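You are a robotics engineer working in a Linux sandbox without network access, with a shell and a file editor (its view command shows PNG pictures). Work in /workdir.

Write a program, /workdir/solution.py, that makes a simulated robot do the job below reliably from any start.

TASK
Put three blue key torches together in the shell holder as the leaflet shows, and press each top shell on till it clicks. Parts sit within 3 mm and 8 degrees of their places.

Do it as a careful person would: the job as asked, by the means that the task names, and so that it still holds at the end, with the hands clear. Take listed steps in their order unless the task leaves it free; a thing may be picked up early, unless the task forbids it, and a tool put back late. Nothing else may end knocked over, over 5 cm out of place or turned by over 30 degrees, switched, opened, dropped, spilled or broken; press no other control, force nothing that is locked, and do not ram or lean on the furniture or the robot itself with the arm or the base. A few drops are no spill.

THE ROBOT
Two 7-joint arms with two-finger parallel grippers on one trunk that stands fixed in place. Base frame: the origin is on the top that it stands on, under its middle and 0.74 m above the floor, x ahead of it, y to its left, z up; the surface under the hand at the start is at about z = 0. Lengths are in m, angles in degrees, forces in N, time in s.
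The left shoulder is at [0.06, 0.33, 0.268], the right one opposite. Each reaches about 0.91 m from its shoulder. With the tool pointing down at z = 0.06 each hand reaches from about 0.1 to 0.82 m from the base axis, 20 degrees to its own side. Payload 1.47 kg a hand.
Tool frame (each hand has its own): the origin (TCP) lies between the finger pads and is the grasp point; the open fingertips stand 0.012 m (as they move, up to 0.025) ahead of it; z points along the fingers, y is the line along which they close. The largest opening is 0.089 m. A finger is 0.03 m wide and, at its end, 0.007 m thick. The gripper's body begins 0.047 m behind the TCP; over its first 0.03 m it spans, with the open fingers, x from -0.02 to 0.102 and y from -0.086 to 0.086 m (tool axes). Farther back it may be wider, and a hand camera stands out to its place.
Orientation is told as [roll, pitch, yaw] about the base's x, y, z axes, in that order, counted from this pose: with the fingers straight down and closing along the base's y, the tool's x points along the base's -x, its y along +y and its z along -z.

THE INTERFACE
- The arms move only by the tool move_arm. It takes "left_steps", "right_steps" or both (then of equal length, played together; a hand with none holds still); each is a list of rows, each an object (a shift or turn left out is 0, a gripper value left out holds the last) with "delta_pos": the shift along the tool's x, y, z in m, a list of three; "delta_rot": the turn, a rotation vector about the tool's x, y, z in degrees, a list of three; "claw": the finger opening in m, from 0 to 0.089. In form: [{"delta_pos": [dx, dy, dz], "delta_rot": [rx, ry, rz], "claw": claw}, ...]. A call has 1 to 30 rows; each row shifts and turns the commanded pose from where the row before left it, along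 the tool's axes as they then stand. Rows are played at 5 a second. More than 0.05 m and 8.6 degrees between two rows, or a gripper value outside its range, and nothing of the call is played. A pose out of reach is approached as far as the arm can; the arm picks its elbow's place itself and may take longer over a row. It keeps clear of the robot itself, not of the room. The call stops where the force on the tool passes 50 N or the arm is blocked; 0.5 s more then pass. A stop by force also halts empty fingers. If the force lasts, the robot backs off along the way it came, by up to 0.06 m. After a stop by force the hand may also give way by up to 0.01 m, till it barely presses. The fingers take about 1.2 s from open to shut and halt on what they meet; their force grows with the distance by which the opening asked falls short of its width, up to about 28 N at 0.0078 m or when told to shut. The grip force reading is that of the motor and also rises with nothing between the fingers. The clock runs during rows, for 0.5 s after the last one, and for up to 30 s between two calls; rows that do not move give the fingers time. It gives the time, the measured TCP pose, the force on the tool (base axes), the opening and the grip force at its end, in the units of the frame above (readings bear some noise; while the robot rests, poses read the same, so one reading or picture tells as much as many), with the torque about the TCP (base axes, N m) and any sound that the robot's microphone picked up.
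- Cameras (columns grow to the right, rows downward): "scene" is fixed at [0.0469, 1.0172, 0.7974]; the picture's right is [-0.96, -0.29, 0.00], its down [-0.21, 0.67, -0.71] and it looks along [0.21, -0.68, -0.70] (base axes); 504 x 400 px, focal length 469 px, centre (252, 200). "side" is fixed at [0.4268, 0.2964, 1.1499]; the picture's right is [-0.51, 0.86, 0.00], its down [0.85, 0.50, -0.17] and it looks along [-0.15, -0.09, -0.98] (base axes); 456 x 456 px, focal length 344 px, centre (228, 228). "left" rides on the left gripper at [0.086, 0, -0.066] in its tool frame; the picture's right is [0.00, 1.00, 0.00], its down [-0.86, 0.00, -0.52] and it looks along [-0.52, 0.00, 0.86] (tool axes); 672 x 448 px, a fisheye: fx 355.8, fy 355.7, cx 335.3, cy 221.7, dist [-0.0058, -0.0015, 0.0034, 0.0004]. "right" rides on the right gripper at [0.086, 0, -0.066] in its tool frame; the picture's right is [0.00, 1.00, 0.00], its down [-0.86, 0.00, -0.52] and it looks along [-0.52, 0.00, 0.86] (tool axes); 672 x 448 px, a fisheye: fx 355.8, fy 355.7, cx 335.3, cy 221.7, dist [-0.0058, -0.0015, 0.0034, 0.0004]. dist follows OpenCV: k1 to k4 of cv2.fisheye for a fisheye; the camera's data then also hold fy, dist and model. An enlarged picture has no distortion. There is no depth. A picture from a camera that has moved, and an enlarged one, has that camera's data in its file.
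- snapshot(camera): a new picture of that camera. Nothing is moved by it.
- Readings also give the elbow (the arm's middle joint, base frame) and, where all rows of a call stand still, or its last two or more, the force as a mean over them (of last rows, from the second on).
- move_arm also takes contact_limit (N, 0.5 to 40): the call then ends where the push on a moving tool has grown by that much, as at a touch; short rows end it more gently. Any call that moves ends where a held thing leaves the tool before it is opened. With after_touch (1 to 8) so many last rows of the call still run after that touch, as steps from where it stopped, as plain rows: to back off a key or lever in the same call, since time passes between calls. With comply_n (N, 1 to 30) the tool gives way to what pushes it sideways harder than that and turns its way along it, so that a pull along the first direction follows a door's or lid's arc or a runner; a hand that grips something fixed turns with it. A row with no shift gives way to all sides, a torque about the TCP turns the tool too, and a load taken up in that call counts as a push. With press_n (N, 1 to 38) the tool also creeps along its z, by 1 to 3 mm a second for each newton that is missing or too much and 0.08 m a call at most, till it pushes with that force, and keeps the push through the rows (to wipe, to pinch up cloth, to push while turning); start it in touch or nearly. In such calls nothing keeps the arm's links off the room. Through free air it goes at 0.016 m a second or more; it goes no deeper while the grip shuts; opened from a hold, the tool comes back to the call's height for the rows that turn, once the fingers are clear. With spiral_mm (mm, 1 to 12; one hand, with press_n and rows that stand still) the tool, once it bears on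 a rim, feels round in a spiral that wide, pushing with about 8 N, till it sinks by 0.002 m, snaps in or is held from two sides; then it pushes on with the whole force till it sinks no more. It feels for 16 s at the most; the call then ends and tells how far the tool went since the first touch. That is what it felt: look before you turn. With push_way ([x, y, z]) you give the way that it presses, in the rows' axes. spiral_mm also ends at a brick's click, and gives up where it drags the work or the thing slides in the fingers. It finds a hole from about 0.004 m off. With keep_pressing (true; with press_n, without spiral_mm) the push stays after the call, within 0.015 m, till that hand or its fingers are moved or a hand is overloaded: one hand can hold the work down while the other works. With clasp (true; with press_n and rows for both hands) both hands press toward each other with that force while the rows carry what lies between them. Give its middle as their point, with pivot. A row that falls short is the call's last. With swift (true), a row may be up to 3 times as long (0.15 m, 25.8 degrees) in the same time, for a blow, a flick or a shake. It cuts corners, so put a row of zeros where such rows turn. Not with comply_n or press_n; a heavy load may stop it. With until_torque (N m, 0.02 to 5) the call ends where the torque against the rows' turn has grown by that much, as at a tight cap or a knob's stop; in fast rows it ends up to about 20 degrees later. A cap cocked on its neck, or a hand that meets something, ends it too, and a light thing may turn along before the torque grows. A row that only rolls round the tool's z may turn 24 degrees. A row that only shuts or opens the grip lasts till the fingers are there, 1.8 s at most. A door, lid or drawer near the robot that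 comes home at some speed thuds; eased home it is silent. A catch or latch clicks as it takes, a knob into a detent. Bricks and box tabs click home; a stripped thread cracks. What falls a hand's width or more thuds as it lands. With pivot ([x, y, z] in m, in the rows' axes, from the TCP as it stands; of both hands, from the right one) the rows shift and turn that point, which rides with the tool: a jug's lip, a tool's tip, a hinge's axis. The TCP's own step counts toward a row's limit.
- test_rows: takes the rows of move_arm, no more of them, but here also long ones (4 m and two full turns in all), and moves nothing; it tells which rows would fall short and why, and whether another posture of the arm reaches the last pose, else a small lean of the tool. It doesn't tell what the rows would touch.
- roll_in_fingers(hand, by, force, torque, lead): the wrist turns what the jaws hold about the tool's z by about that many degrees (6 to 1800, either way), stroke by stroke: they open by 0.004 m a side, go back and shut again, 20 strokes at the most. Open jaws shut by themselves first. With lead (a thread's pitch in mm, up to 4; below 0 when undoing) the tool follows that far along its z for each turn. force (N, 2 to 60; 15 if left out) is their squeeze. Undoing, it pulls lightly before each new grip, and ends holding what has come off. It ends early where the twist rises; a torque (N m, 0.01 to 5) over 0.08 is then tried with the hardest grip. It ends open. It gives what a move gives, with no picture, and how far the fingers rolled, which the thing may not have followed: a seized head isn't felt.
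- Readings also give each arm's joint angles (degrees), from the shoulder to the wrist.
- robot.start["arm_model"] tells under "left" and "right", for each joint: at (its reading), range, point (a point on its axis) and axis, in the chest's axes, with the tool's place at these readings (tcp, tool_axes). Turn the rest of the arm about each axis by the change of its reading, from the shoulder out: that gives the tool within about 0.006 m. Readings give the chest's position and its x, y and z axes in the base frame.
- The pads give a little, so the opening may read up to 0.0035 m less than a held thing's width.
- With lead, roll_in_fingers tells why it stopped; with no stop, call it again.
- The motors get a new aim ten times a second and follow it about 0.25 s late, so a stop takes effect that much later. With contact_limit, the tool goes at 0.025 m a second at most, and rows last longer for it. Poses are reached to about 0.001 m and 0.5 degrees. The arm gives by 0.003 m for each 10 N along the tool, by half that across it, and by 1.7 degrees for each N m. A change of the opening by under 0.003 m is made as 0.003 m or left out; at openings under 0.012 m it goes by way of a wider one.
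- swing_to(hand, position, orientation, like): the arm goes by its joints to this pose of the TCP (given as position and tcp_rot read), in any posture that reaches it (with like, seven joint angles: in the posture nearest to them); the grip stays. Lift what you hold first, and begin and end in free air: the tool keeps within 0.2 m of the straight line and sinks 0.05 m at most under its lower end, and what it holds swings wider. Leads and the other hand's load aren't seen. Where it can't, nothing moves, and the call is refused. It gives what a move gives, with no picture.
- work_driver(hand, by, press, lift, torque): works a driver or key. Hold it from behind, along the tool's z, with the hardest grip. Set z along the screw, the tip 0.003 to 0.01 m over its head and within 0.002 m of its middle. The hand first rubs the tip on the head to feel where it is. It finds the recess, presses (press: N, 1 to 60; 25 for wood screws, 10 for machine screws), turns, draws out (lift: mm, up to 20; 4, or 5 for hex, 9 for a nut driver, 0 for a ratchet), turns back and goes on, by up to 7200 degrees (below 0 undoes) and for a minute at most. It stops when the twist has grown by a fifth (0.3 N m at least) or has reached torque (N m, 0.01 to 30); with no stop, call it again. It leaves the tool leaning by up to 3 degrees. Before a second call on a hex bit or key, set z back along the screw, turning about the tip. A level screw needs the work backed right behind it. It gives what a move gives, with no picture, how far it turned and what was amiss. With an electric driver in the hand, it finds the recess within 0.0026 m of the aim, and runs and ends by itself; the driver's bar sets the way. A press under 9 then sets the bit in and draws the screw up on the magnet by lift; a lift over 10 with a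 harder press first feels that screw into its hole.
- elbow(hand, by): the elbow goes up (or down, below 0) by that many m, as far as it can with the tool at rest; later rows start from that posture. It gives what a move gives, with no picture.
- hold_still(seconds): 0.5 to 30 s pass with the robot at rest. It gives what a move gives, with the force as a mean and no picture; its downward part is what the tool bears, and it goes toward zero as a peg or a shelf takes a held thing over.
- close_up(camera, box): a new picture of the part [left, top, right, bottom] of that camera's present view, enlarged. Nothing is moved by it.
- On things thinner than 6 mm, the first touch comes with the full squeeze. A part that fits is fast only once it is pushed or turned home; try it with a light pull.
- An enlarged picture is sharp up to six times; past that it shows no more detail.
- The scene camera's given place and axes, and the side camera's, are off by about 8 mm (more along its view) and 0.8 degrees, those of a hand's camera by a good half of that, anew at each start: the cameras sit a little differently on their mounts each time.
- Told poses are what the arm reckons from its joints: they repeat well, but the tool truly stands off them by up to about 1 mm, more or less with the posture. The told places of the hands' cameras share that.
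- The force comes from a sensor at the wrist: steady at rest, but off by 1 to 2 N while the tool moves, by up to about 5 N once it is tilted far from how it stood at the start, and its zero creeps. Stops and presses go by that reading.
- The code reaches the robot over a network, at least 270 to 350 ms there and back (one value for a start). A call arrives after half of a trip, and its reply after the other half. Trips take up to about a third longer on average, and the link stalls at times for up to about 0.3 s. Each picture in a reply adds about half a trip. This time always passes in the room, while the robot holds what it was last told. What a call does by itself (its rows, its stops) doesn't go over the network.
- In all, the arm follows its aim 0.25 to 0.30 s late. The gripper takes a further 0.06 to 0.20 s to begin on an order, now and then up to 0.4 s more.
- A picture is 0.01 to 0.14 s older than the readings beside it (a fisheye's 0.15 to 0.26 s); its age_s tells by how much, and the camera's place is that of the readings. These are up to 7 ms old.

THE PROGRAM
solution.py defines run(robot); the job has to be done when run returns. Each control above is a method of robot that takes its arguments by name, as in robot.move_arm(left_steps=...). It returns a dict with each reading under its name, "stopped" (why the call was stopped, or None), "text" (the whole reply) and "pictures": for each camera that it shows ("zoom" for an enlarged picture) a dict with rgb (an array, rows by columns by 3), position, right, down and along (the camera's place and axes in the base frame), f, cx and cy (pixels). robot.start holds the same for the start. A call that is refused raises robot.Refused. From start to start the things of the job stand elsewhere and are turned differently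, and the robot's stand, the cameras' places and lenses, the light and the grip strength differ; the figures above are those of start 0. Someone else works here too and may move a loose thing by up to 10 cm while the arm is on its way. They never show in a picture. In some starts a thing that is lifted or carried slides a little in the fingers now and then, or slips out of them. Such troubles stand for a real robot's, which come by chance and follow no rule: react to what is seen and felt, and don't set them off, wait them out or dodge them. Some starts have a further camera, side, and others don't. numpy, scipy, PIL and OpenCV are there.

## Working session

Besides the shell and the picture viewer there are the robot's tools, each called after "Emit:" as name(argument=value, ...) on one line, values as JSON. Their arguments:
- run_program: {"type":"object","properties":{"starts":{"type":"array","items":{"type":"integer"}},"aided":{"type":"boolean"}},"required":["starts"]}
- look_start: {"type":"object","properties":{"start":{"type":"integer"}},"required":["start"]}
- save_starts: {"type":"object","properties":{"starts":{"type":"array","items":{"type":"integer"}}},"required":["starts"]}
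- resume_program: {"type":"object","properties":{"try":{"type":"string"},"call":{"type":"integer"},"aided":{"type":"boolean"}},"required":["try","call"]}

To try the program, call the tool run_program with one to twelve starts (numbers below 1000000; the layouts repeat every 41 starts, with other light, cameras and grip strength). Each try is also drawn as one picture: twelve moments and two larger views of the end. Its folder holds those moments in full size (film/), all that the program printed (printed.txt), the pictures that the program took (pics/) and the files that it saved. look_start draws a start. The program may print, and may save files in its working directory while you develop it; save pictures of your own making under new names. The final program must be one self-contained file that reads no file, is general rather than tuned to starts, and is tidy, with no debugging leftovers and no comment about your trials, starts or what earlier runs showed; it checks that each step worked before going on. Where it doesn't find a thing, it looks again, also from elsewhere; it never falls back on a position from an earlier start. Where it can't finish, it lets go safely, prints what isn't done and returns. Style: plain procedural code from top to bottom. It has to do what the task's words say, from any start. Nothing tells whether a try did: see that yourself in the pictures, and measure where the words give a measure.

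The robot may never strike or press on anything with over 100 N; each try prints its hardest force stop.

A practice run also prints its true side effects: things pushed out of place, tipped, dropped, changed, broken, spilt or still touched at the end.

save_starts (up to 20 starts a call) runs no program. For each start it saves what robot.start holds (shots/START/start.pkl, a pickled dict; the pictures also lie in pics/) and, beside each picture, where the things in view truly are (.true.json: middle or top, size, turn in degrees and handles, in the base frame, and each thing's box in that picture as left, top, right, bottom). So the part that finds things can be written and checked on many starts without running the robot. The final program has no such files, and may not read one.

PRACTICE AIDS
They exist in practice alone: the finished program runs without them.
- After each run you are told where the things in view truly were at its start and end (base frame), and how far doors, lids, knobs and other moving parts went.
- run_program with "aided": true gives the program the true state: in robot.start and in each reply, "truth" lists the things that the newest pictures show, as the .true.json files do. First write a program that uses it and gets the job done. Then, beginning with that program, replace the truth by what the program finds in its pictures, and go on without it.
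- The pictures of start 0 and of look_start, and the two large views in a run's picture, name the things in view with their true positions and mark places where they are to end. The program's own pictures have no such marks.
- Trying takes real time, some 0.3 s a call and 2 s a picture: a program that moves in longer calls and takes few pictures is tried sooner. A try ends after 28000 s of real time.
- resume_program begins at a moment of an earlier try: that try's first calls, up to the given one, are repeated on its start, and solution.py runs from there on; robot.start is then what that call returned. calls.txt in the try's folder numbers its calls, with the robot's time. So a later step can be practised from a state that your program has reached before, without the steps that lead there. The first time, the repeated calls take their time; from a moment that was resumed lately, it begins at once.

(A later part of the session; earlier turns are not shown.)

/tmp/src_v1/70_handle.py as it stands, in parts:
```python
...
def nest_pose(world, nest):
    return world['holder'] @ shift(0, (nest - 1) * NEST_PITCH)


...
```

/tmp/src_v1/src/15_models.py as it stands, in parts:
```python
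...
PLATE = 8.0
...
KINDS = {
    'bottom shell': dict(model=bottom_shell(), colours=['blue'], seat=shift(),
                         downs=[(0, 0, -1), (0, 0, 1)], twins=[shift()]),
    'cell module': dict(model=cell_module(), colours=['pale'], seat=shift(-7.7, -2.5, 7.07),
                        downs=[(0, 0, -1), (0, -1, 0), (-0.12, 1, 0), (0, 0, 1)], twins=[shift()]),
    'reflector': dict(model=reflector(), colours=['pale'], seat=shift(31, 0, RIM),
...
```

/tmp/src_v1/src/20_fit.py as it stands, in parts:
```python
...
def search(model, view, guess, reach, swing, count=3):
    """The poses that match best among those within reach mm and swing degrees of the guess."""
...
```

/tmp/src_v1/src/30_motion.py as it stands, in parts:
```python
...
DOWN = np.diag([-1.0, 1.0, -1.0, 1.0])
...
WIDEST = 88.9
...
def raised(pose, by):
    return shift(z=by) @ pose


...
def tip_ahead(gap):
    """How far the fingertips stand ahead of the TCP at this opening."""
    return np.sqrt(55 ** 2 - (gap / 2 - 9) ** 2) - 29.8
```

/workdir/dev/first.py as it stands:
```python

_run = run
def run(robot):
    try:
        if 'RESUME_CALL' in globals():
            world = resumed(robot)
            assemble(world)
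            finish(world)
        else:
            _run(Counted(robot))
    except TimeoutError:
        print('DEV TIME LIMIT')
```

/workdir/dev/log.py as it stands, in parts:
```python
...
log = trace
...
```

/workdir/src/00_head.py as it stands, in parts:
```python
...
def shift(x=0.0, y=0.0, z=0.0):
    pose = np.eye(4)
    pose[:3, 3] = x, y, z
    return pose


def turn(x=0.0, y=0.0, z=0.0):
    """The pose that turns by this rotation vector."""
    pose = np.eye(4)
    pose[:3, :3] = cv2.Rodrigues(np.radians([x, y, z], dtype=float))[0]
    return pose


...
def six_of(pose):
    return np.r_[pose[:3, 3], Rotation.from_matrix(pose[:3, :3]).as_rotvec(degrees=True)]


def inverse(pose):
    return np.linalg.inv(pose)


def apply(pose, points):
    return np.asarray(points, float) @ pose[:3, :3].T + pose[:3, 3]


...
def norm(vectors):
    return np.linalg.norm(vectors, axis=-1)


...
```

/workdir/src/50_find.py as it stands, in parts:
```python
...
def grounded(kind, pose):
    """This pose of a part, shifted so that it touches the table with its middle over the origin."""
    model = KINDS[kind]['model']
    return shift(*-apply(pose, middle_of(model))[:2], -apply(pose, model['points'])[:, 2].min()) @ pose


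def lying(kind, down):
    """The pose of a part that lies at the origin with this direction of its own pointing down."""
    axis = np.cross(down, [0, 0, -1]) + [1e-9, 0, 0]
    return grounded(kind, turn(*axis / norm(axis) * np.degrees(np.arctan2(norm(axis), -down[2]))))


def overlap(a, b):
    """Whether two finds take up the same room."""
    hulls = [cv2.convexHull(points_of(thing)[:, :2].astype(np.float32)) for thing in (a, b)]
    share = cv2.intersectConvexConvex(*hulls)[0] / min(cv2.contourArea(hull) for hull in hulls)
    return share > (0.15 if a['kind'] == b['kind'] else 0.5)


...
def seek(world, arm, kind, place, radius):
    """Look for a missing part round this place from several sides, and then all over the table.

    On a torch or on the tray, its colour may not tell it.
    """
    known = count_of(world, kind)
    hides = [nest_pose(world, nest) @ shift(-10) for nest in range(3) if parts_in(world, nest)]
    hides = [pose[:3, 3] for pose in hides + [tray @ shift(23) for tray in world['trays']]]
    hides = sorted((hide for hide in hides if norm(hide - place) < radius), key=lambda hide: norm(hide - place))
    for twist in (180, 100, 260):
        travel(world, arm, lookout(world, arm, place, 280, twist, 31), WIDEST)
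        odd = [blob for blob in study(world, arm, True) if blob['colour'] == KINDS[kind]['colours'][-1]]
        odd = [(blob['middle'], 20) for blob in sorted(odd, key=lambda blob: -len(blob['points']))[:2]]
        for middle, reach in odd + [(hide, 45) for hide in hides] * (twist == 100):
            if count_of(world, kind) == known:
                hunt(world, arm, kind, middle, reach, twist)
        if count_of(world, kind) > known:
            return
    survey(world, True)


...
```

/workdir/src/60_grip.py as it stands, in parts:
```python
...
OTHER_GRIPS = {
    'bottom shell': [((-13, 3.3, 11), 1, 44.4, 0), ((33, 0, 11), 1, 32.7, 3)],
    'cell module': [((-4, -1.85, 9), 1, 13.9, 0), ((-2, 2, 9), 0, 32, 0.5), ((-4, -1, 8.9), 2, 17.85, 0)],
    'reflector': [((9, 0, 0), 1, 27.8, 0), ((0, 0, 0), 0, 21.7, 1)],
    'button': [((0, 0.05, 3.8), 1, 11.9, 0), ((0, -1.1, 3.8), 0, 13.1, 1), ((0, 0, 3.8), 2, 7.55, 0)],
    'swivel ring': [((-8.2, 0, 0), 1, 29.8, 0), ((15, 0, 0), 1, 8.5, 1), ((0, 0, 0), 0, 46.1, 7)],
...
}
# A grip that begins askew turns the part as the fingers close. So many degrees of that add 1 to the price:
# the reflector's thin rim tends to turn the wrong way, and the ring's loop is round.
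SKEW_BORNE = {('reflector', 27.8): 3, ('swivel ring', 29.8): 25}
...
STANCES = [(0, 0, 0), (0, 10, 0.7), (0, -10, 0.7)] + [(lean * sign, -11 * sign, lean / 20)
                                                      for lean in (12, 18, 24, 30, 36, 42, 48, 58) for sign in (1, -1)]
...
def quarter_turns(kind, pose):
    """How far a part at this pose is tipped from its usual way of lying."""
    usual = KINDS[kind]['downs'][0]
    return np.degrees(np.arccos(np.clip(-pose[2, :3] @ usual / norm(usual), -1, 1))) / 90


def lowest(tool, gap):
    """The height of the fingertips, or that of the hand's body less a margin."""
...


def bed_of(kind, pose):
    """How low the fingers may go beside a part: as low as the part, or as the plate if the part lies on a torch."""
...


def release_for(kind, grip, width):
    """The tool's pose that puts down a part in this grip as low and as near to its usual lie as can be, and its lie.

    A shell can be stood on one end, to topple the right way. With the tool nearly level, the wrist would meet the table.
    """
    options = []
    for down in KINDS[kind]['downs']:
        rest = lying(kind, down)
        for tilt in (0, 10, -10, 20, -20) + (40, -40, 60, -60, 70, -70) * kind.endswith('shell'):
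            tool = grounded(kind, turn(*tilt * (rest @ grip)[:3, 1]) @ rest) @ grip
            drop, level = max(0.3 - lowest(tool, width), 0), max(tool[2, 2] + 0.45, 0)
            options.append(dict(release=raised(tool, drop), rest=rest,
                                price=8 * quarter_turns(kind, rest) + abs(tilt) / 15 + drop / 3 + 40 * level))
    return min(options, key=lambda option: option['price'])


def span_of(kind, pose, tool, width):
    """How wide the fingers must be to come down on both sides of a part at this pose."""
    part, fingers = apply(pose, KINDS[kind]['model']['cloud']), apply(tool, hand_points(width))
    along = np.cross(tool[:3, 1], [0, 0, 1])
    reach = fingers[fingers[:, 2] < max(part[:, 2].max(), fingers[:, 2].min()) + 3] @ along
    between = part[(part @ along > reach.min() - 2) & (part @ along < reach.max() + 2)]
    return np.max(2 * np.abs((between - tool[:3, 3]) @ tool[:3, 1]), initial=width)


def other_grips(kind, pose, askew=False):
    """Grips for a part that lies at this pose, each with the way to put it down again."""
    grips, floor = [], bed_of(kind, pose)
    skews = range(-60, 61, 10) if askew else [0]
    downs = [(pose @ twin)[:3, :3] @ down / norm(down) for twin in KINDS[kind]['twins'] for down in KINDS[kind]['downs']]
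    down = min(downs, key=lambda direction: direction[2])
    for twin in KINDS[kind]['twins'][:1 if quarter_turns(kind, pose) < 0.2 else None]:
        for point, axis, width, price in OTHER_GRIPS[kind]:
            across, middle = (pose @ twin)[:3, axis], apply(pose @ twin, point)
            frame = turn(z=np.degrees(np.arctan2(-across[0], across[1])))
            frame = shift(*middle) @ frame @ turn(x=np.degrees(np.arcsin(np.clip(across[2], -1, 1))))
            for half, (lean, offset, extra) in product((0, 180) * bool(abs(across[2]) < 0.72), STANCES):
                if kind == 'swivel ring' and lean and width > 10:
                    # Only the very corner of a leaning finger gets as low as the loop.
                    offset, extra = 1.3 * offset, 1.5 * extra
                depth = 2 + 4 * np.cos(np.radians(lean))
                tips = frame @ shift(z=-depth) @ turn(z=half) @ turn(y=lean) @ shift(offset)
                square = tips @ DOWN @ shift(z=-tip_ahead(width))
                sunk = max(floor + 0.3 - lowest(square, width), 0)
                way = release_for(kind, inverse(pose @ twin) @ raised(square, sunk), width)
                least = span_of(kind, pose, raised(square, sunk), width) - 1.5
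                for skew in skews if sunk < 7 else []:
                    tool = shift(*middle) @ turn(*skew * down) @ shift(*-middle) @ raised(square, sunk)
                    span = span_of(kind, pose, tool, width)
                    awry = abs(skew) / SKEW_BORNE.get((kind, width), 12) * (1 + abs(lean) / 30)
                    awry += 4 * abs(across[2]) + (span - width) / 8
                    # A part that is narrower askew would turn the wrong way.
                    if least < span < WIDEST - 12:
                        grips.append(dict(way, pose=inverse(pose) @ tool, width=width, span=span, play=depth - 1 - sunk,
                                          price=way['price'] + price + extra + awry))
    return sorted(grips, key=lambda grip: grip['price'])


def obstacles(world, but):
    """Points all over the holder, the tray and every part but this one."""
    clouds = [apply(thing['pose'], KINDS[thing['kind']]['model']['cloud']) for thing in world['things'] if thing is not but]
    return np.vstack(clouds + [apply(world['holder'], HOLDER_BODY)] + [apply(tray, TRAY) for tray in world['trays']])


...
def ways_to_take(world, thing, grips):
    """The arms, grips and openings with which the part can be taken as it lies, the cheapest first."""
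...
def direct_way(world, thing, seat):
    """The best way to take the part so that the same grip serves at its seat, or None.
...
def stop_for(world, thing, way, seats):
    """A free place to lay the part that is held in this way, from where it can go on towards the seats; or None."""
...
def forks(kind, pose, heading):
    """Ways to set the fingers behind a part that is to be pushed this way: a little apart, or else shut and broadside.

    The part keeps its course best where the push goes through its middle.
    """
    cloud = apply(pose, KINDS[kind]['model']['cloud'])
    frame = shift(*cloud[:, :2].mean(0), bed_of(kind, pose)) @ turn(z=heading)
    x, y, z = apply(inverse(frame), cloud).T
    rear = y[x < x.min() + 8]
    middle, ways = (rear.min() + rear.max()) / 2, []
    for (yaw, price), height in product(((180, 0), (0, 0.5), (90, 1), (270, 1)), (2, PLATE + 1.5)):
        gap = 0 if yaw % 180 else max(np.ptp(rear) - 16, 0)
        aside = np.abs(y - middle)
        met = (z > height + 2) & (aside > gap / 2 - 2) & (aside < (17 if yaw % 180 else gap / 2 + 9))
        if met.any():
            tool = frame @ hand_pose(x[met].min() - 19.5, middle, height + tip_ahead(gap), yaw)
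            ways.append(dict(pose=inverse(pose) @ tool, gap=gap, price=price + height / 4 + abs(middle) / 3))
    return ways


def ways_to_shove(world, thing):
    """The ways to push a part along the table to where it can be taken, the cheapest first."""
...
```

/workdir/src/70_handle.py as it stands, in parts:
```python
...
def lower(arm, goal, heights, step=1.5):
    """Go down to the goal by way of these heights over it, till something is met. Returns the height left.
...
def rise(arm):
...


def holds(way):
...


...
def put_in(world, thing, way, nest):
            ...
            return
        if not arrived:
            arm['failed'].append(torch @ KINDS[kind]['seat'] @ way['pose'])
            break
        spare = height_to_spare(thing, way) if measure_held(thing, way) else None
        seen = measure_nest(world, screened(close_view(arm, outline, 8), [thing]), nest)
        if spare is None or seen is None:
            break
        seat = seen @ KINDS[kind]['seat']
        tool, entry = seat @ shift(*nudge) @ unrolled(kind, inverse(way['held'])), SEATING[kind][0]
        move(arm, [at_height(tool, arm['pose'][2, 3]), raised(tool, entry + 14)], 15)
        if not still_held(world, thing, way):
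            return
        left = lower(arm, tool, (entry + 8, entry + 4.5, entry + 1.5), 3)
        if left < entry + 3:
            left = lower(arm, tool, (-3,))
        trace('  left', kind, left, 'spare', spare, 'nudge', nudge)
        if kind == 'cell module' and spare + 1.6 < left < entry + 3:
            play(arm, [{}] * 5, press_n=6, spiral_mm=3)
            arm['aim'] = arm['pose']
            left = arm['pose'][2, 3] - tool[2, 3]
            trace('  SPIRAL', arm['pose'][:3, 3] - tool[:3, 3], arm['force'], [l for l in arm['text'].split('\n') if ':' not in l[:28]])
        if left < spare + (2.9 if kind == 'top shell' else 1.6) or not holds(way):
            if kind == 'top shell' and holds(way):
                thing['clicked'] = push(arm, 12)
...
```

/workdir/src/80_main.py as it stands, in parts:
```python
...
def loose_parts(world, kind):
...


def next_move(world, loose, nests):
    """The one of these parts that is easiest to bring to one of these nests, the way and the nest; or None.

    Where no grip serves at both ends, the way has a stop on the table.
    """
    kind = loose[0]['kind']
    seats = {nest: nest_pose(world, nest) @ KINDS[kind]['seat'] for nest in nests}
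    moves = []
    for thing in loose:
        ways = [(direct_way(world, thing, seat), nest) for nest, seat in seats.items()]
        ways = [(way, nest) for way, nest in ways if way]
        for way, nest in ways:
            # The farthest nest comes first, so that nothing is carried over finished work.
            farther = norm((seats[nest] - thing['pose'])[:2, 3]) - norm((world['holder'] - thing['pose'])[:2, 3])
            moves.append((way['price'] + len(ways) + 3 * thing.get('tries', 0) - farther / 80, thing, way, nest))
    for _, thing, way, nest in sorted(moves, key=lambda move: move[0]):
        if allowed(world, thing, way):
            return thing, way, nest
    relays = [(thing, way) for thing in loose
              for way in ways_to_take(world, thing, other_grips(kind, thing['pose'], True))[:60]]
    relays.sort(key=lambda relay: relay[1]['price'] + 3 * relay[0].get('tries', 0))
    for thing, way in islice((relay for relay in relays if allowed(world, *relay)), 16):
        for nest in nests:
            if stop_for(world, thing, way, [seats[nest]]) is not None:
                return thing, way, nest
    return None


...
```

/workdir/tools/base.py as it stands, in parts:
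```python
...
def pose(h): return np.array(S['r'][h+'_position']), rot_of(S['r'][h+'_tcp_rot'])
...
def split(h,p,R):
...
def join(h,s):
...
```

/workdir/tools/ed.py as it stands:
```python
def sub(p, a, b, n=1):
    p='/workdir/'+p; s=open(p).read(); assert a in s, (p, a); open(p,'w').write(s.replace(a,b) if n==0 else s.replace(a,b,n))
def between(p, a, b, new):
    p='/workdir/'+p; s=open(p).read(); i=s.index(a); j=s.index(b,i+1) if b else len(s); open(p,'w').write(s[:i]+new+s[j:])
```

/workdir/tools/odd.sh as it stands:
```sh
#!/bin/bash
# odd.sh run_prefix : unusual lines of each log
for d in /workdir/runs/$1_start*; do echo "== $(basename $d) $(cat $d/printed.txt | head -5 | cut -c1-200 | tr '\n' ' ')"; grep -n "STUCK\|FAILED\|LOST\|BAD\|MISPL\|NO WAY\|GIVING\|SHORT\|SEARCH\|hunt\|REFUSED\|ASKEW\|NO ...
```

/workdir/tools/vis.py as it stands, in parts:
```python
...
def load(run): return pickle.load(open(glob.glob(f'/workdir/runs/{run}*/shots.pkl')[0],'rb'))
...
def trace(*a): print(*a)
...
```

View /workdir/v/m.png

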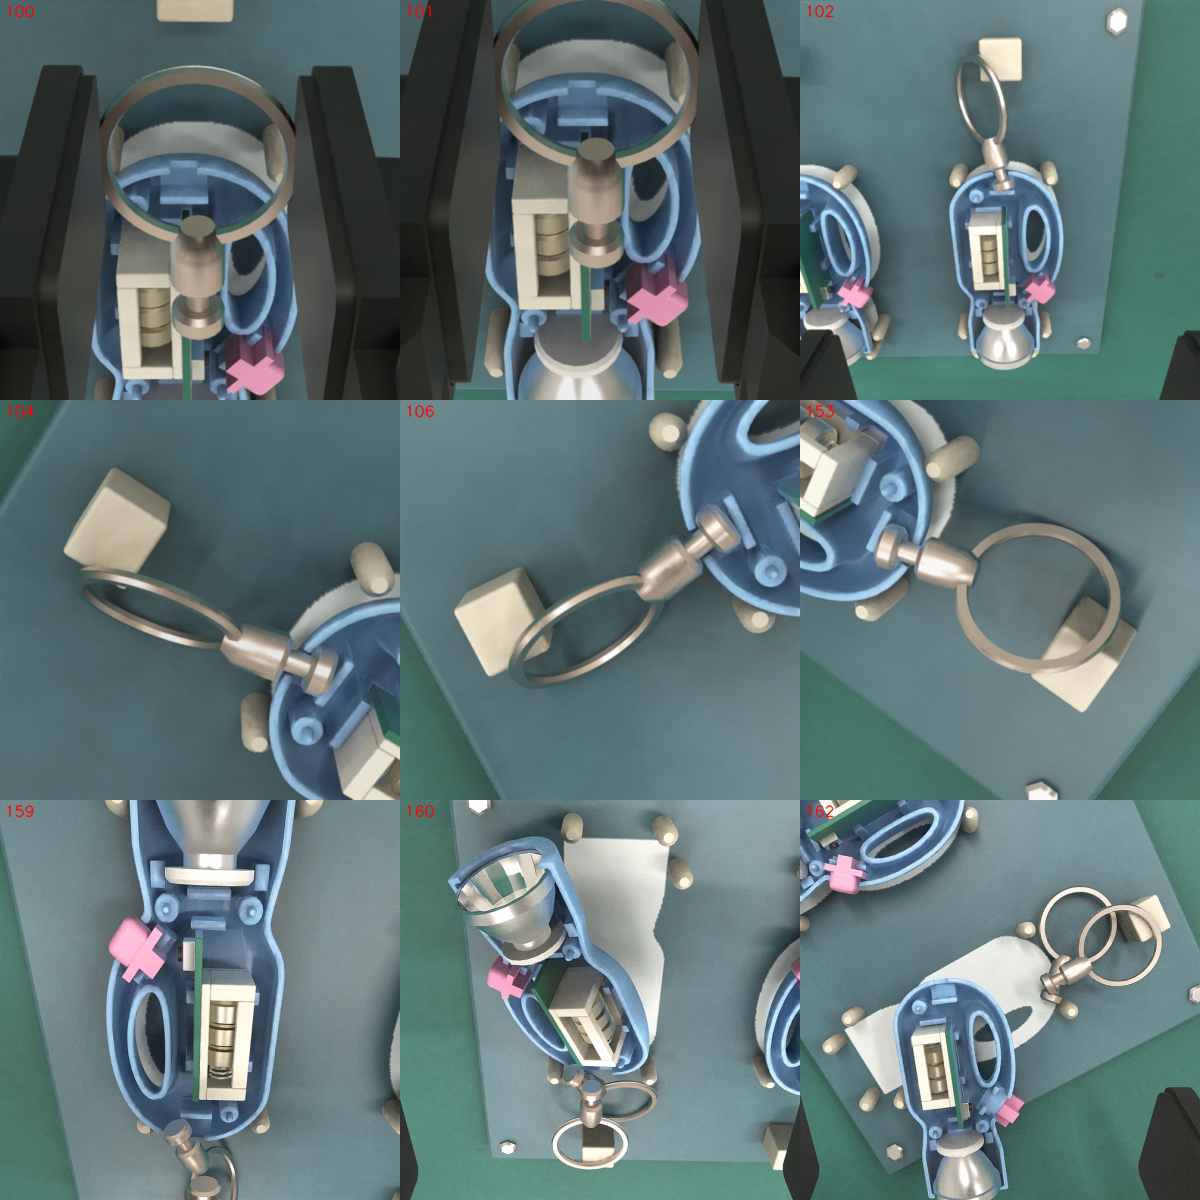

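```bash
cd /workdir; sed -n '690,960p' runs/095_start73/log.txt | sed 's/  */ /g; s/\[ /[/g' | grep -v "check bott\|check cell\|check refl\|check butt\|confirm\|identify\|lower\|unwind\|opened" | cut -c1-190 | head -130
```

```text
 laid button [370.21 181.15 0.41 0.2 -0.06 0.46]
=== saved at call 929 cpu 511.83
button to 2 left price 0.0 
[221] look button left [369.49 181.46 -0.07 0.08 -0.94 0.44] moved [-0.51 0.92 -0.07 0.08 -0.94 0.11] [0.83, 0.82, 0.82, 0.54]
 gripped 0.19 11.5 [0.14 -0.69 0.62] [0.16 -0.36 0.89]
[222] held [0.22 -0.25 -0.16 -0.41 0.8 -0. ] 0.76 gap 11.5
 grip off 1.3 -0.2 0.71
[223] nest 2 [1.03 0.14 -0.79 -0.13 -0.12 0.56] 0.69
 left button 0.99 spare 1.3 nudge (0, 0)
[224] nest 2 [0.78 -1.18 -0.34 0.08 0.05 0.72] 0.69
=== saved at call 950 cpu 519.2
swivel ring to 0 left price 1.12 
[225] look swivel ring left [332.81 100.11 17.54 -2.01 -2.11 74.29] moved [8.28 -4.79 -6.44 -1.92 -2.38 75.34] [0.13, 0.15, 0.46, 0.41]
=== saved at call 952 cpu 521.13
swivel ring to 0 left price 11.66 relay
[226] look swivel ring left [328.4 97.56 10.48 2.79 -4.91 68.2 ] moved [-3.7 3.87 -6.87 1.95 -4.7 -6.17] [0.26, 0.26, 0.67, 0.46]
=== saved at call 954 cpu 527.05
swivel ring to 0 left price 14.64 relay
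[227] look swivel ring left [329.13 98.07 12.24 2.68 -4.5 74.67] moved [0.9 -0.5 1.69 0.43 0.4 6.45] [0.42, 0.65, 0.63, 0.52]
=== saved at call 956 cpu 531.71
swivel ring to 0 left price 1.31 relay
[228] look swivel ring left [252.2 -278.23 12.75 0.08 0.11 24.18] moved [0.25 0.09 0.14 -1.34 0.32 -0.31] [0.73, 0.73, 0.73, 0.53]
 gripped 0.36 28.7 [-0.12 -0.67 0.95] [0.11 -0.29 0.46]
 laid swivel ring [350.22 -159.34 3.58 -0.2 -6. 0.64]
=== saved at call 971 cpu 537.56
swivel ring to 2 left price 0.3 
[229] look swivel ring left [349.26 -159.77 3. -0.04 -5.43 0.43] moved [-0.86 -0.36 -0.4 -0.05 0.68 0.11] [0.74, 0.74, 0.74, 0.58]
 gripped 0.77 28.7 [0.29 -0.58 0.72] [-0.44 0.81 0.38]
[230] held [-0.59 0.56 -0.04 -0.63 0.03 -1.29] 0.73 gap 28.7
 grip off 0 0.18 1.17
[231] nest 2 [0.12 -0.63 -0.07 -0.16 -0.39 0.76] 0.69
 left swivel ring 16.01 spare 0 nudge (0, 0)
 STUCK
[232] held [-0.03 -0. 0.05 0.02 -0.06 0.07] 0.72 gap 28.7
 grip off 0 0.21 1.1
[233] nest 2 [0.78 -1.04 -0.13 -0.17 -0.34 0.91] 0.68
 left swivel ring 16.16 spare 0 nudge (0, 0.5)
 STUCK
[234] held [-0. 0.02 0.04 -0.01 -0.15 0.03] 0.73 gap 28.7
 grip off 0 0.21 1.09
[235] nest 2 [0.46 -0.75 -0.19 -0.13 -0.34 0.94] 0.69
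 left swivel ring 15.85 spare 0 nudge (0, -0.5)
 STUCK
[236] held [0.06 0.01 -0.06 -0.04 -0.15 0.05] 0.74 gap 28.7
 grip off 0 0.14 1.08
[237] nest 2 [0.73 -0.88 -0.25 -0.08 -0.36 0.8 ] 0.69
 left swivel ring 16.56 spare 0 nudge (0, 0)
 STUCK
[238] held [0. 0. 0.01 -0.04 -0.1 0.01] 0.74 gap 28.7
 grip off 0 0.14 1.11
[239] nest 2 [0.53 -1.08 -0.04 -0.14 -0.39 0.83] 0.69
 left swivel ring 0.19 spare 0 nudge (-0.7, 0)
[240] nest 2 [0.56 -0.66 -0.18 -0.39 -0.46 1.18] 0.68
 check swivel ring [0.2 -0.59 -0.63 -0.07 1.68 -0.42] 0.6 
=== saved at call 1021 cpu 553.08
swivel ring to 0 left price 10.57 relay
[241] look swivel ring left [324.4 99.46 23.69 -0.68 0.31 1.08] moved [1.06 4.81 11.45 -3.01 5.23 -73.58] [0.52, 0.63, 0.71, 0.63]
=== saved at call 1023 cpu 558.64
swivel ring to 0 left price 7.05 relay
[242] look swivel ring left [323.94 100.1 23.25 0.3 0.89 1.03] moved [-0.45 0.65 -0.44 0.99 0.57 -0.04] [0.74, 0.74, 0.74, 0.54]
 gripped -0.06 28.7 [-0.07 -1.26 2.38] [0.36 -0.85 0.64]
 laid swivel ring [229.96 21.24 5.98 -0.1 3.79 0.13]
=== saved at call 1038 cpu 563.92
swivel ring to 0 left price 0.3 
[243] look swivel ring left [230.22 19.98 2.84 0.14 -5.42 1.99] moved [0.08 -0.61 -0.66 0.21 0.68 1.65] [0.74, 0.74, 0.74, 0.58]
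 gripped 0.84 28.7 [0.3 -0.63 0.81] [-0.01 0.19 0.74]
[244] held [-0.35 -0.11 0.22 -1.09 0.04 -1.02] 0.75 gap 28.7
 grip off 0 0.36 1.06
[245] nest 0 [-0.42 -0.3 -0.09 -0.1 -0.38 0.24] 0.7
 left swivel ring 0.29 spare 0 nudge (0, 0)
[246] nest 0 [-0.8 -1.14 0.03 -0.34 -0.33 0.08] 0.7
 check swivel ring [0.17 0.91 -0.78 -0.76 1.89 -0.2 ] 0.59 
=== saved at call 1059 cpu 572.75
NO WAY swivel ring
hunt swivel ring [332.61 83.42 18. ] 20 [(0.42), (0.35), (0.15), (0.28), (0.29)] [325.31 99.42 12.62 3.7 4.42 84.38]
hunt swivel ring [332.61 83.42 18. ] 20 [(0.42), (0.32), (0.07), (0.18), (0.15)] [325.31 99.42 12.62 3.7 4.42 84.38]
hunt swivel ring [423.65 36.54 18. ] 20 [(0.19), (0.04), (0.17), (0.2), (0.2)] [420.08 21.74 12.37 -25.26 7.08 49.85]
hunt swivel ring [423.65 36.54 18. ] 20 [(0.45), (0.2), (0.24), (0.19), (0.2)] [426.93 27.88 22.63 -98.89 -42.83 97.77]
swivel ring to 1 right price 23.42 relay
[289] look swivel ring right [422.38 14.68 20.87 -41.72 83.15 -38.34] moved [-8.76 10.17 4.23 114.06 134.84 1. ] [0.33, 0.28, 0.53, 0.49]
=== saved at call 1134 cpu 749.54
swivel ring to 1 right price 22.24 relay
[290] look swivel ring right [431.94 16.04 9.78 -32.47 86.48 -34.4 ] moved [6.06 9.21 9.74 2.51 2.42 8.68] [0.57, 0.42, 0.28, 0.26]
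=== saved at call 1136 cpu 753.44
NO WAY swivel ring
hunt swivel ring [337.51 83.81 18. ] 20 [(0.45), (0.32), (0.19), (0.31), (0.23)] [324.73 98.77 11.59 7.63 2.01 84.19]
swivel ring to 1 right price 12.46 relay
[329] look swivel ring right [324.85 98.66 10.5 7.32 3.13 83.61] moved [-0.17 -0.25 -1.06 0.46 0.91 -0.65] [0.42, 0.46, 0.46, 0.46]
 >> stopped in row 2 (right hand): the held thing left the tool; the commanded pose is now the measured one []
 gripped 1.41 38.8 [-1.44 -2.21 3.13] [-1.17 -1.16 2. ]
 GRIP FAILED
=== saved at call 1221 cpu 835.97
top shell to 2 right price 0.0 
[330] nest 2 [-0.84 -1.55 -0.24 -0.34 -0.22 0.49] 0.63
 check swivel ring [3.26 -0.66 9.48 -3.19 1.94 4.19] 0.18 BAD
[331] nest 2 [-0.28 -1.45 0.18 -0.27 -0.33 0.65] 0.61
[332] check swivel ring [3.86 -0.72 5.56 -2.05 -12.93 5.37] 0.25 BAD
 SQUARE UP swivel ring
[333] nest 2 [-0.84 -1.04 -0.08 -0.14 -0.13 0.68] 0.65
[334] check swivel ring [1.19 0.23 0.08 -0.82 -5.41 1.13] 0.14 BAD
 MISPLACED swivel ring
top shell to 0 right price 0.0 
[335] nest 0 [-1.43 -1.25 0.25 -0.07 0.16 -0.36] 0.62
 check swivel ring [-1.34 0.7 -1.24 0.56 0.85 -0.19] 0.44 
[336] look top shell right [455.46 -155.96 -15.53 0.19 0.18 90.4 ] moved [-2.11 0.61 -0.05 -0.34 -0.01 -0.49] [0.83, 0.83, 0.83, 0.16]
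 gripped -0.52 44.4 [0.19 0.06 0.74] [-0.51 0.19 -0.44]
[337] held [0.11 0.71 0.11 -0.53 0.03 0.19] 0.69 gap 44.4
 grip off 0 -0.01 0.96
[338] nest 0 [-1.72 -1.37 0.07 0.02 -0.14 -0.26] 0.66
 left top shell 1.88 spare 0 nudge (0, 0)
 pressed 12 [0.2 -0.4 -0.11 -0.2 -0.3 -0.01] [0. -0.2 1.8] time: 2985.4 ["stopped in row 7 (right hand): the force on the tool changed by as much as was asked; the commanded pose now lies on
 pressed 32 [1. -1. 1. -0.5 -0.5 -0.1] [-0.4 -0.1 2. ] heard: snap time: 2997.7 ["stopped in row 16 (right hand): the force on the tool changed by as much as was asked; the commanded pose no
=== saved at call 1263 cpu 857.73
[339] top [-0.69 -1.31 0.52 0.54 0.05 -0.06] 0.84
 ring [-0.28 1.05 -1.22 -0.2 0.63 -0.63] 0.59
 >> None ["right hand out of reach, approached as far as the arm can: row 1 (row 1: the arm can't take that pose from this posture; short by 0.034 m and 4.0 degr"]
 ROLL BACK [39.3, -2.8, 9.8, 148.4, 155.4, -4.6, -149.7] [236.89 41.54 77.6 181.5 -0.81 30.3 ]
```

```bash
cd /workdir; grep -c "left swivel ring" runs/0[7-9]*/log.txt | awk -F: '{s+=$2} END {print s}'; grep -n "check swivel.*BAD" runs/0[6-9]*/log.txt | sed 's/  */ /g' | cut -c1-150 | awk -F: '!s[$1]++'; tools/odd.sh 095 8 | cut -c1-170; python - <<'E'
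import glob,re,numpy as np
v=[]
for f in sorted(glob.glob('/workdir/runs/0[89]*/log.txt')):
    L=open(f).read().split('\n')
    for i,l in enumerate(L):
        m=re.search(r'left swivel ring ([-\d.]+)',l)
        if m:
            n=[x for x in L[i-5:i] if ' nest ' in x]; h=[x for x in L[i-7:i] if ' held ' in x]; c=[x for x in L[i:i+9] if 'check swivel' in x]
            if n and c and h:
                g=lambda s:[float(x) for x in re.search(r'\[([^\[\]]*)\] [\d.]+',s[s.index('nest' if 'nest' in s else 'held' if 'held' in s else 'check'):]).group(1).split()]
                v.append([float(m.group(1))]+g(n[-1])[:2]+[g(n[-1])[5]]+g(h[-1])[2:5]+g(c[0]))
v=np.array(v); np.set_printoptions(suppress=True,precision=2,linewidth=200)
print(len(v)); print('left nx ny nyaw hz hroll hpitch | check x y z roll pitch yaw')
print(np.percentile(v,[0,2,10,50,90,98,100],axis=0))
print(v[np.argsort(v[:,2])[:8]]); print(v[np.argsort(v[:,0])[:8]])
E
```

```text
142
runs/067_start82/log.txt:417: check swivel ring [-1.87 0.44 -1.88 -0.02 2.53 0.54] 0.44 BAD
runs/067_start85/log.txt:741: check swivel ring [ 0.03 -0.19 0.15 -0.52 4.67 -0.26] 0.42 BAD
runs/091_start137/log.txt:463: check swivel ring [-2.02 0.24 -1.67 0.28 1.83 0.13] 0.41 BAD
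runs/091_start140/log.txt:407: check swivel ring [-1.96 -0.24 -1.77 0.46 2.22 -0.16] 0.48 BAD
runs/091_start141/log.txt:364: check swivel ring [ 0.37 -0.63 0.55 0. 4.46 0.27] 0.42 BAD
runs/091_start142/log.txt:414: check swivel ring [-2.05 0.04 -1.66 0.3 1.99 -0.25] 0.4 BAD
runs/091_start28/log.txt:392: check swivel ring [-1.56 0.3 -1.52 0.65 1.42 0.16] 0.42 BAD
runs/095_start34/log.txt:394: check swivel ring [-0.39 0.18 -1.44 0.91 0.95 -0.06] 0.42 BAD
runs/095_start73/log.txt:333: check swivel ring [-1.61 0.63 4.22 1.6 0.47 1.05] 0.16 BAD
== 095_start115 
68:hunt reflector [368.55 -123.44 18. ] 20 [(0.75), (0.48), (0.05), (0.1)] [361.19 -123.63 13.29 -2.72 -1.27 32.33]
143: SPIRAL [-2.16 0.64 -0.74] [-0.79 0.78 5.29] ["left joints allow a turn about the tool's z of: [40.0, -350.0]", 'the left tool went since the firs
== 095_start116 
158: SPIRAL [-1.89 0.02 -0.55] [-0.58 0.41 5.53] ["left joints allow a turn about the tool's z of: [190.0, -170.0]", 'the left tool went since the fir
== 095_start33 
72:hunt reflector [369.94 -121.3 18. ] 20 [(0.82), (0.16), (0.17)] [361.04 -122.89 13.62 -2.73 -1.16 32.54]
157: SPIRAL [-1.73 -0.61 -0.35] [-0.57 0.56 5.53] ["left joints allow a turn about the tool's z of: [20.0, -330.0]", 'the left tool went since the fir
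== 095_start34 
181: SPIRAL [-1.6 0.89 -0.81] [-0.66 -0.42 5.24] ["left joints allow a turn about the tool's z of: [180.0, -180.0]", 'the left tool went since the fir
244: FELL SHORT left [342.01 -19.72 75.26 161.23 -0.03 0.02] [-6.3, -3.3, -0.9, 149.5, -0.3, 33.7, 17.9] ((166.8378586143279), (63.28912927843906)) st
245: LOST button [437.33 382.18 49.72 0.24 -0.37 24.86] 4.7 time: 708.9 ng left the tool; the commanded pose is now the measured one
253:hunt button [400.76 435.51 18. ] 20 [(0.35), (0.33), (0.59), (0.14), (0.19)] [399.12 431.89 5.23 -59.4 -95.05 -112.61]
279: FELL SHORT left [344.9 8.03 77.73 306.98 0. 17.8 ] [-21.5, -4.1, 3.3, 152.6, -36.1, 26.5, 91.3] ((77.57543323862367), (57.34288638524541)) stoppe
280: LOST button [412.1 471.4 48.5 -0.02 -0.13 -102.18] 4.3 time: 787.1 ng left the tool; the commanded pose is now the measured one
394: check swivel ring [-0.39 0.18 -1.44 0.91 0.95 -0.06] 0.42 BAD
416: check swivel ring [-0.52 0.24 -1.26 0.89 0.74 -0.32] 0.41 BAD
== 095_start72 
165: SPIRAL [-0.07 -1.07 -0.82] [-1.34 0.55 4.38] ["left joints allow a turn about the tool's z of: [200.0, -140.0]", 'the left tool went since the fi
== 095_start73 Not done: torch 2 lacks its swivel ring, top shell. Not done: torch 3 lacks its swivel ring, top shell. 
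116: STUCK
333: check swivel ring [-1.61 0.63 4.22 1.6 0.47 1.05] 0.16 BAD
335:[104] check swivel ring [-2.52 2.77 4.26 20.1 -3.97 0.61] 0.22 BAD
340:[106] check swivel ring [-0.41 2.09 4.39 12.39 3.05 -2.61] 0.23 BAD
341: MISPLACED swivel ring
348:hunt swivel ring [374.3 100.53 18. ] 45 [(0.09)] [416.44 104.96 6.68 17.94 4.35 164.25]
354:hunt swivel ring [374.3 100.53 18. ] 45 [(0.26), (0.36), (0.31), (0.28), (0.33)] [384.18 99.66 19.47 -88.63 15.43 16.79]
359:hunt swivel ring [374.76 20.54 18. ] 45 [(0.24), (0.07), (0.19)] [363.61 16.29 38.65 10.49 -19.86 3.39]
== 095_start74 
76:hunt reflector [365.54 -115.35 18. ] 20 [(0.28), (0.29), (0.24)] [363.04 -122.14 15.34 -18.12 -14.45 32.73]
82:hunt reflector [365.54 -115.35 18. ] 20 [(0.75), (0.33), (0.28), (0.29)] [361.69 -122.81 12.69 -5.95 -2.18 32.64]
162: SPIRAL [1.25 -1.13 -1.53] [-0.56 -1.04 5.63] ["right joints allow a turn about the tool's z of: [140.0, -260.0]", 'the right tool went since the 
234: >> stopped in row 3 (left hand): the arm was blocked (arm near the robot's body); the commanded pose is now the measured one ["stopped in row 3 (
409: STUCK
== 095_start75 
79: GRIP FAILED
308: check button [-1.78 0.06 -1.91 1.23 -0.12 -1.33] 0.65 BAD
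122
left nx ny nyaw hz hroll hpitch | check x y z roll pitch yaw
[[-1.37 -2.5  -2.51 -0.71 -3.61 -2.36 -4.71 -2.05 -0.72 -1.66 -6.48 -4.43 -1.28]
 [-0.79 -1.72 -1.92 -0.49 -0.54 -0.73 -1.13 -1.48 -0.63 -1.45 -4.69 -4.33 -1.12]
 [-0.6  -1.12 -1.63 -0.2  -0.2  -0.37 -0.26 -0.93 -0.42 -1.27 -2.62 -3.3  -0.65]
 [-0.08 -0.27 -0.81  0.69  0.1  -0.03 -0.04  0.23  0.16 -0.74  0.29  0.67 -0.17]
 [ 0.4   0.53 -0.08  1.12  0.56  0.34  0.14  0.87  0.65  0.23  1.81  1.36  0.35]
 [ 0.55  0.87  0.49  1.23  1.04  0.62  0.45  1.08  0.87  0.51  2.58  4.5   0.74]
 [ 0.89  1.09  0.55  1.24  1.18  2.8  12.76  1.25  1.03  4.22  3.96  4.62  1.05]]
[[ 0.26  0.15 -2.51  0.35  0.14 -0.2   0.04  0.57  0.   -0.81  2.76  0.63 -0.35]
 [-1.35 -0.95 -2.23  0.55  1.16  2.8  -3.41 -1.61  0.63  4.22  1.6   0.47  1.05]
 [-0.04  0.46 -1.94  0.78 -0.16  0.44 -0.21  0.47  0.25 -0.64  1.32  1.37 -0.17]
 [ 0.42  0.38 -1.89  1.    0.39 -0.21  0.1   0.97 -0.62  0.35  0.83 -3.38 -0.48]
 [-0.31  0.6  -1.88  0.    0.56 -0.15 -0.29 -1.37 -0.03 -1.15  0.75  0.77 -0.69]
 [-0.77 -0.7  -1.85  1.03  0.07 -0.01 -0.14  0.23 -0.44 -0.02 -2.6  -2.63  0.72]
 [-0.23  0.99 -1.83  0.88  0.23  0.14 -0.07  0.04  0.1  -0.61  3.96 -0.59  0.01]
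 [-0.29  0.47 -1.81  0.07  0.05 -0.25  0.1   1.25 -0.63  0.11 -2.52 -2.68 -0.1 ]]
[[-1.37  0.12 -1.28  0.66 -0.72  0.47  3.88  0.47  0.52 -0.65  1.69  1.56  0.47]
 [-1.35 -0.95 -2.23  0.55  1.16  2.8  -3.41 -1.61  0.63  4.22  1.6   0.47  1.05]
 [-0.79 -0.49 -0.75 -0.21  0.22  0.62 -1.14  0.37 -0.63  0.55  0.    4.46  0.27]
 [-0.79  0.35 -0.97  0.91  0.24 -0.05 -0.05 -0.49  0.72 -0.99  0.56  0.72 -0.01]
 [-0.77 -0.7  -1.85  1.03  0.07 -0.01 -0.14  0.23 -0.44 -0.02 -2.6  -2.63  0.72]
 [-0.75 -0.29 -0.84  1.05 -0.16 -0.21  0.04  0.76  0.71 -1.27 -1.67 -0.2  -0.16]
 [-0.73 -0.5   0.55 -0.03  0.54 -0.32 -1.11  0.68  0.03  0.63  0.28  4.55  0.07]
 [-0.72 -0.52 -0.07  0.89 -0.45 -0.04 -0.01  0.63  0.63 -0.64  1.42  1.42 -0.45]]
```

```bash
cd /workdir; python - <<'E'
import glob,re,numpy as np,collections
D=collections.defaultdict(list)
for f in sorted(glob.glob('/workdir/runs/0[89]*/log.txt')):
    L=open(f).read().split('\n')
    for i,l in enumerate(L):
        m=re.search(r'  left (bottom shell|cell module|reflector|button|swivel ring|top shell) ([-\d.]+)',l)
        if m:
            h=[x for x in L[i-9:i] if ' held ' in x and 'gap' in x]; lo=[x for x in L[i-3:i] if ' lower ' in x]
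            if h and lo:
                g0=float(h[-1].split()[-1]); gs=[float(x.split()[-1]) for x in lo]
                after=' | '.join(re.sub(' +',' ',x)[:70] for x in L[i+1:i+12] if 'BAD' in x or 'STUCK' in x or 'LOST' in x or 'NO CLICK' in x)
                D[m.group(1)].append((round(gs[0]-g0,1),round(gs[-1]-g0,1),f.split('/')[3],i,m.group(2),after))
for k,v in D.items():
    print(k,len(v),collections.Counter(x[1] for x in v))
    for x in v:
        if abs(x[1])>0.25: print('    ',x)
E
```

```text
swivel ring 128 Counter({0.0: 126, -0.4: 1, -0.7: 1})
     (-0.4, -0.4, '083_start129', 351, '-1.37', '')
     (-0.7, -0.7, '095_start73', 325, '-1.35', ' check swivel ring [-1.61 0.63 4.22 1.6 0.47 1.05] 0.16 BAD | [104] check swivel ring [-2.52 2.77 4.26 20.1 -3.97 0.61] 0.22 BAD')
bottom shell 142 Counter({0.0: 139, -0.2: 1, 0.4: 1, -0.4: 1})
     (0.4, 0.4, '089_start22', 71, '0.61', '')
     (-0.4, -0.4, '095_start73', 88, '-0.89', '')
cell module 125 Counter({0.0: 125})
reflector 130 Counter({0.0: 128, -0.4: 1, -0.5: 1})
     (0.0, -0.4, '086_start132', 191, '1.82', '')
     (-0.5, -0.5, '086_start134', 183, '2.33', '')
button 122 Counter({0.0: 120, -0.5: 1, -0.3: 1})
     (-0.5, -0.5, '089_start135', 248, '1.47', '')
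     (-0.3, -0.3, '089_start20', 274, '1.08', '')
top shell 121 Counter({0.0: 120, -0.2: 1})
```

```bash
cd /workdir; cat > /tmp/e.py <<'E'
exec(open('/workdir/tools/ed.py').read())
sub('src/70_handle.py','''        seat = seen @ KINDS[kind]['seat']
        tool, entry''','''        seat, gap = seen @ KINDS[kind]['seat'], arm['gap']
        tool, entry''')
sub('src/70_handle.py','''        if left < entry + 3:
            left = lower(arm, tool, (-3,))
''','''        if abs(arm['gap'] - gap) > 0.25 and holds(way):
            # The part has slid in the fingers since it was measured.
            trace('  SLID', gap, arm['gap'])
            rise(arm)
            continue
        if left < entry + 3:
            left = lower(arm, tool, (-3,))
''')
between('src/60_grip.py','def release_for','def span_of','''def release_for(kind, grip, width):
    """The tool's pose that puts down a part in this grip as low and as near to its usual lie as can be, and its lie.

    A shell can be stood on one end and a ring on its edge, to topple the right way.
    With the tool nearly level, the wrist would meet the table.
    """
    options = []
    for down in KINDS[kind]['downs']:
        rest = lying(kind, down)
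        angles = (0, 10, -10, 20, -20) + (40, -40, 60, -60, 70, -70) * kind.endswith('shell')
        for tilt in [angle * (rest @ grip)[:3, 1] for angle in angles] + [(75, 0, 0), (-75, 0, 0)] * (kind == 'swivel ring'):
            tool = grounded(kind, turn(*tilt) @ rest) @ grip
            drop, level = max(0.3 - lowest(tool, width), 0), max(tool[2, 2] + 0.45, 0)
            options.append(dict(release=raised(tool, drop), rest=rest,
                                price=8 * quarter_turns(kind, rest) + norm(tilt) / 15 + drop / 3 + 40 * level))
    return min(options, key=lambda option: option['price'])


''')
between('src/60_grip.py','def other_grips','def obstacles','''def other_grips(kind, pose, askew=False):
    """Grips for a part that lies at this pose, each with the way to put it down again."""
    grips, floor = [], bed_of(kind, pose)
    downs = [(pose @ twin)[:3, :3] @ down / norm(down) for twin in KINDS[kind]['twins'] for down in KINDS[kind]['downs']]
    down = min(downs, key=lambda direction: direction[2])
    choices = list(product(KINDS[kind]['twins'][:1 if quarter_turns(kind, pose) < 0.2 else None], OTHER_GRIPS[kind]))
    if kind == 'swivel ring' and abs(pose[2, 1]) > 0.6:
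        choices, askew = choices + [(turn(x=np.degrees(np.arctan2(pose[2, 2], pose[2, 1]))), LOOP_PINCH)], False
    for twin, (point, axis, width, price) in choices:
        across, middle = (pose @ twin)[:3, axis], apply(pose @ twin, point)
        frame = turn(z=np.degrees(np.arctan2(-across[0], across[1])))
        frame = shift(*middle) @ frame @ turn(x=np.degrees(np.arcsin(np.clip(across[2], -1, 1))))
        for half, (lean, offset, extra) in product((0, 180) * bool(abs(across[2]) < 0.72), STANCES):
            if kind == 'swivel ring' and lean and width > 10:
                # Only the very corner of a leaning finger gets as low as the loop.
                offset, extra = 1.3 * offset, 1.5 * extra
            depth = 2 + 4 * np.cos(np.radians(lean))
            tips = frame @ shift(z=-depth) @ turn(z=half) @ turn(y=lean) @ shift(offset)
            square = tips @ DOWN @ shift(z=-tip_ahead(width))
            sunk = max(floor + 0.3 - lowest(square, width), 0)
            way = release_for(kind, inverse(pose @ twin) @ raised(square, sunk), width)
            least = span_of(kind, pose, raised(square, sunk), width) - 1.5
            for skew in range(-60 * askew, 60 * askew + 1, 10) if sunk < 7 else []:
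                tool = shift(*middle) @ turn(*skew * down) @ shift(*-middle) @ raised(square, sunk)
                span = span_of(kind, pose, tool, width)
                awry = abs(skew) / SKEW_BORNE.get((kind, width), 12) * (1 + abs(lean) / 30)
                awry += 4 * abs(across[2]) + (span - width) / 8
                # A part that is narrower askew would turn the wrong way.
                if least < span < WIDEST - 12:
                    grips.append(dict(way, pose=inverse(pose) @ tool, width=width, span=span, play=depth - 1 - sunk,
                                      price=way['price'] + price + extra + awry))
    return sorted(grips, key=lambda grip: grip['price'])


''')
sub('src/60_grip.py','''# A grip that begins askew''','''# A ring whose loop leans steeply is pinched at the top, and stands upright as the fingers close.
LOOP_PINCH = ((-10, 10, 0), 2, 2.0, 0)
# A grip that begins askew''')
sub('src/60_grip.py','''    for (yaw, price), height in product(((180, 0), (0, 0.5), (90, 1), (270, 1)), (2, PLATE + 1.5)):
        gap = 0 if yaw % 180 else max(np.ptp(rear) - 16, 0)
        aside''','''    apart = max(np.ptp(rear) - 16, 0)
    stances = [(180, apart, 0), (0, apart, 0.5), (90, 0, 1), (270, 0, 1)] + [(180, 0, 2), (0, 0, 2.5)] * bool(apart)
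    for (yaw, gap, price), height in product(stances, (2, PLATE + 1.5)):
        aside''')
sub('src/60_grip.py','a little apart, or else shut and broadside.','a little apart, or else shut.')
sub('src/80_main.py','''        ways = [(direct_way(world, thing, seat), nest) for nest, seat in seats.items()]
''','''        others = [other for other in loose_parts(world, kind) if other is not thing]
        ways = [(direct_way(world, thing, seat), nest) for nest, seat in seats.items()
                if not any(overlap(dict(thing, pose=seat), other) for other in others)]
''')
sub('src/80_main.py','''    Where no grip serves at both ends, the way has a stop on the table.
''','''    Where no grip serves at both ends, the way has a stop on the table. No part is put on top of its like.
''')
E
python /tmp/e.py; ls runs/095_start73/ | tr '\n' ' '; cat > /tmp/a73.py <<'E'
exec(open('/workdir/tools/vis.py').read())
import time
for n in (561,576,591,954,956):
    w=pickle.load(open('/workdir/runs/095_start73/world_%d.pkl'%n,'rb'))
    for a in w['arms']: a['failed']=[]
    t=min(loose_parts(w,'swivel ring'),key=lambda t:norm(t['pose'][:2,3]-[325,97]))
    print(n,six_of(t['pose']))
    ways=ways_to_take(w,t,other_grips('swivel ring',t['pose'],True))
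    for b in ways[:4]:
        print('  ',b['arm']['hand'],round(b['price'],1),b['width'],round(b['span'],1),round(b['gap'],1),six_of(t['pose']@b['pose']@DOWN).round(0), six_of(b['release']@DOWN).round(), stop_for(w,t,b,[nest_pose(w,2)@KINDS['swivel ring']['seat']]) is not None)
    for b in ways_to_shove(w,t)[:3]:
        print('  shove',b['arm']['hand'],round(b['price'],1),round(b['gap'],1),six_of(t['pose']@b['pose']@DOWN).round(0),b['step'].round())
E
python /tmp/a73.py
```

```text
calls.txt film film.png log.txt meta.pkl pics printed.txt solution.py world_1021.pkl world_1023.pkl world_1038.pkl world_1059.pkl world_107.pkl world_1134.pkl world_1136.pkl world_115.pkl world_1221.pkl world_1263.pkl world_140.pkl world_157.pkl world_186.pkl world_206.pkl world_230.pkl world_250.pkl world_270.pkl world_290.pkl world_314.pkl world_335.pkl world_351.pkl world_353.pkl world_373.pkl world_394.pkl world_415.pkl world_437.pkl world_470.pkl world_561.pkl world_571.pkl world_576.pkl world_586.pkl world_591.pkl world_627.pkl world_637.pkl world_652.pkl world_721.pkl world_790.pkl world_821.pkl world_841.pkl world_856.pkl world_858.pkl world_87.pkl world_887.pkl world_907.pkl world_929.pkl world_950.pkl world_952.pkl world_954.pkl world_956.pkl world_971.pkl 561 [323.77  95.95  20.49  53.56   0.83  17.54]
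   right 10.2 2.0 19.0 31.0 [ 313.   93.   50.    0.    0. -165.] [ -8.   8.  42.   9.  22. 171.] True
   right 10.2 2.0 19.0 31.0 [313.  93.  50.   0.  -0.  15.] [ -8.   8.  42. -15.   6.  -7.] True
   left 10.7 2.0 19.0 31.0 [ 313.   93.   50.    0.    0. -165.] [ -8.   8.  42.   9.  22. 171.] True
   left 10.7 2.0 19.0 31.0 [313.  93.  50.   0.  -0.  15.] [ -8.   8.  42. -15.   6.  -7.] True
576 [326.11  99.23  21.56  59.44   1.99  22.68]
   left 9.6 2.0 16.7 28.7 [315.  95.  50.   0.   0.  20.] [ -7.   8.  42. -14.   8.  -7.] True
   left 9.6 2.0 16.7 28.7 [ 315.   95.   50.   -0.    0. -160.] [ -7.   8.  42.  12.  22. 171.] True
   left 9.8 2.0 16.7 28.7 [318.  96.  51.  -5.  30.  19.] [ -4.   8.  44. -12.  38. -11.] True
   left 9.8 2.0 16.7 28.7 [ 318.   96.   51.  -42.   -7. -155.] [ -4.   8.  44.  55.  18. 159.] True
591 [327.81 101.86  22.14  60.82   3.52  28.49]
   left 8.8 2.0 16.3 28.3 [ 312.   94.   51.  -16.   -4. -154.] [-12.   9.  45.  32.  20. 167.] True
   left 8.8 2.0 16.3 28.3 [312.  94.  51.  -3.  12.  25.] [-12.   9.  45. -14.  22.  -9.] True
   left 9.0 2.0 16.3 28.3 [315.  96.  51.  -4.  18.  25.] [ -9.   9.  45. -13.  28. -10.] True
   left 9.0 2.0 16.3 28.3 [ 315.   96.   51.  -24.   -5. -153.] [ -9.   9.  45.  41.  19. 164.] True
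954 [328.4   97.56  10.48   2.79  -4.91  68.2 ]
   left 14.6 46.1 46.2 58.2 [328.  96.  38.  47.  -9. 173.] [ -2.   0.  31.  19. -29.  89.] True
   left 14.6 46.1 46.2 58.2 [328.  96.  38.   6.  30.  -0.] [ -2.   0.  31.  28.  19. -86.] True
   left 14.7 46.1 46.2 52.2 [325.  96.  38.  38.  -9. 175.] [ -2.   3.  31.  14. -24.  90.] True
   left 14.7 46.1 46.2 52.2 [325.  96.  38.   6.  24.  -1.] [ -2.   3.  31.  24.  14. -87.] True
956 [329.13  98.07  12.24   2.68  -4.5   74.67]
   left 10.6 46.1 47.1 59.1 [323.  98.  38.   7.  17. -14.] [ -2.   6.  30.  19.  10. -88.] True
   left 10.6 46.1 47.1 59.1 [323.  98.  38.  25. -10. 163.] [ -2.   6.  30.  10. -19.  90.] True
   right 11.1 46.1 47.1 59.1 [323.  98.  38.   7.  17. -14.] [ -2.   6.  30.  19.  10. -88.] True
   right 11.1 46.1 47.1 59.1 [323.  98.  38.  25. -10. 163.] [ -2.   6.  30.  10. -19.  90.] True
```

```bash
cd /workdir; cat > /tmp/e.py <<'E'
exec(open('/workdir/tools/ed.py').read())
sub('src/50_find.py','''odd + [(hide, 45) for hide in hides] * (twist == 100):''','''odd + [(place, 20)] * (twist == 180) + [(hide, 45) for hide in hides] * (twist == 100):''')
E
python /tmp/e.py; tools/build.sh -r 095_start73 470 dev/log.py dev/first.py
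```

```text
2158 solution.py
```

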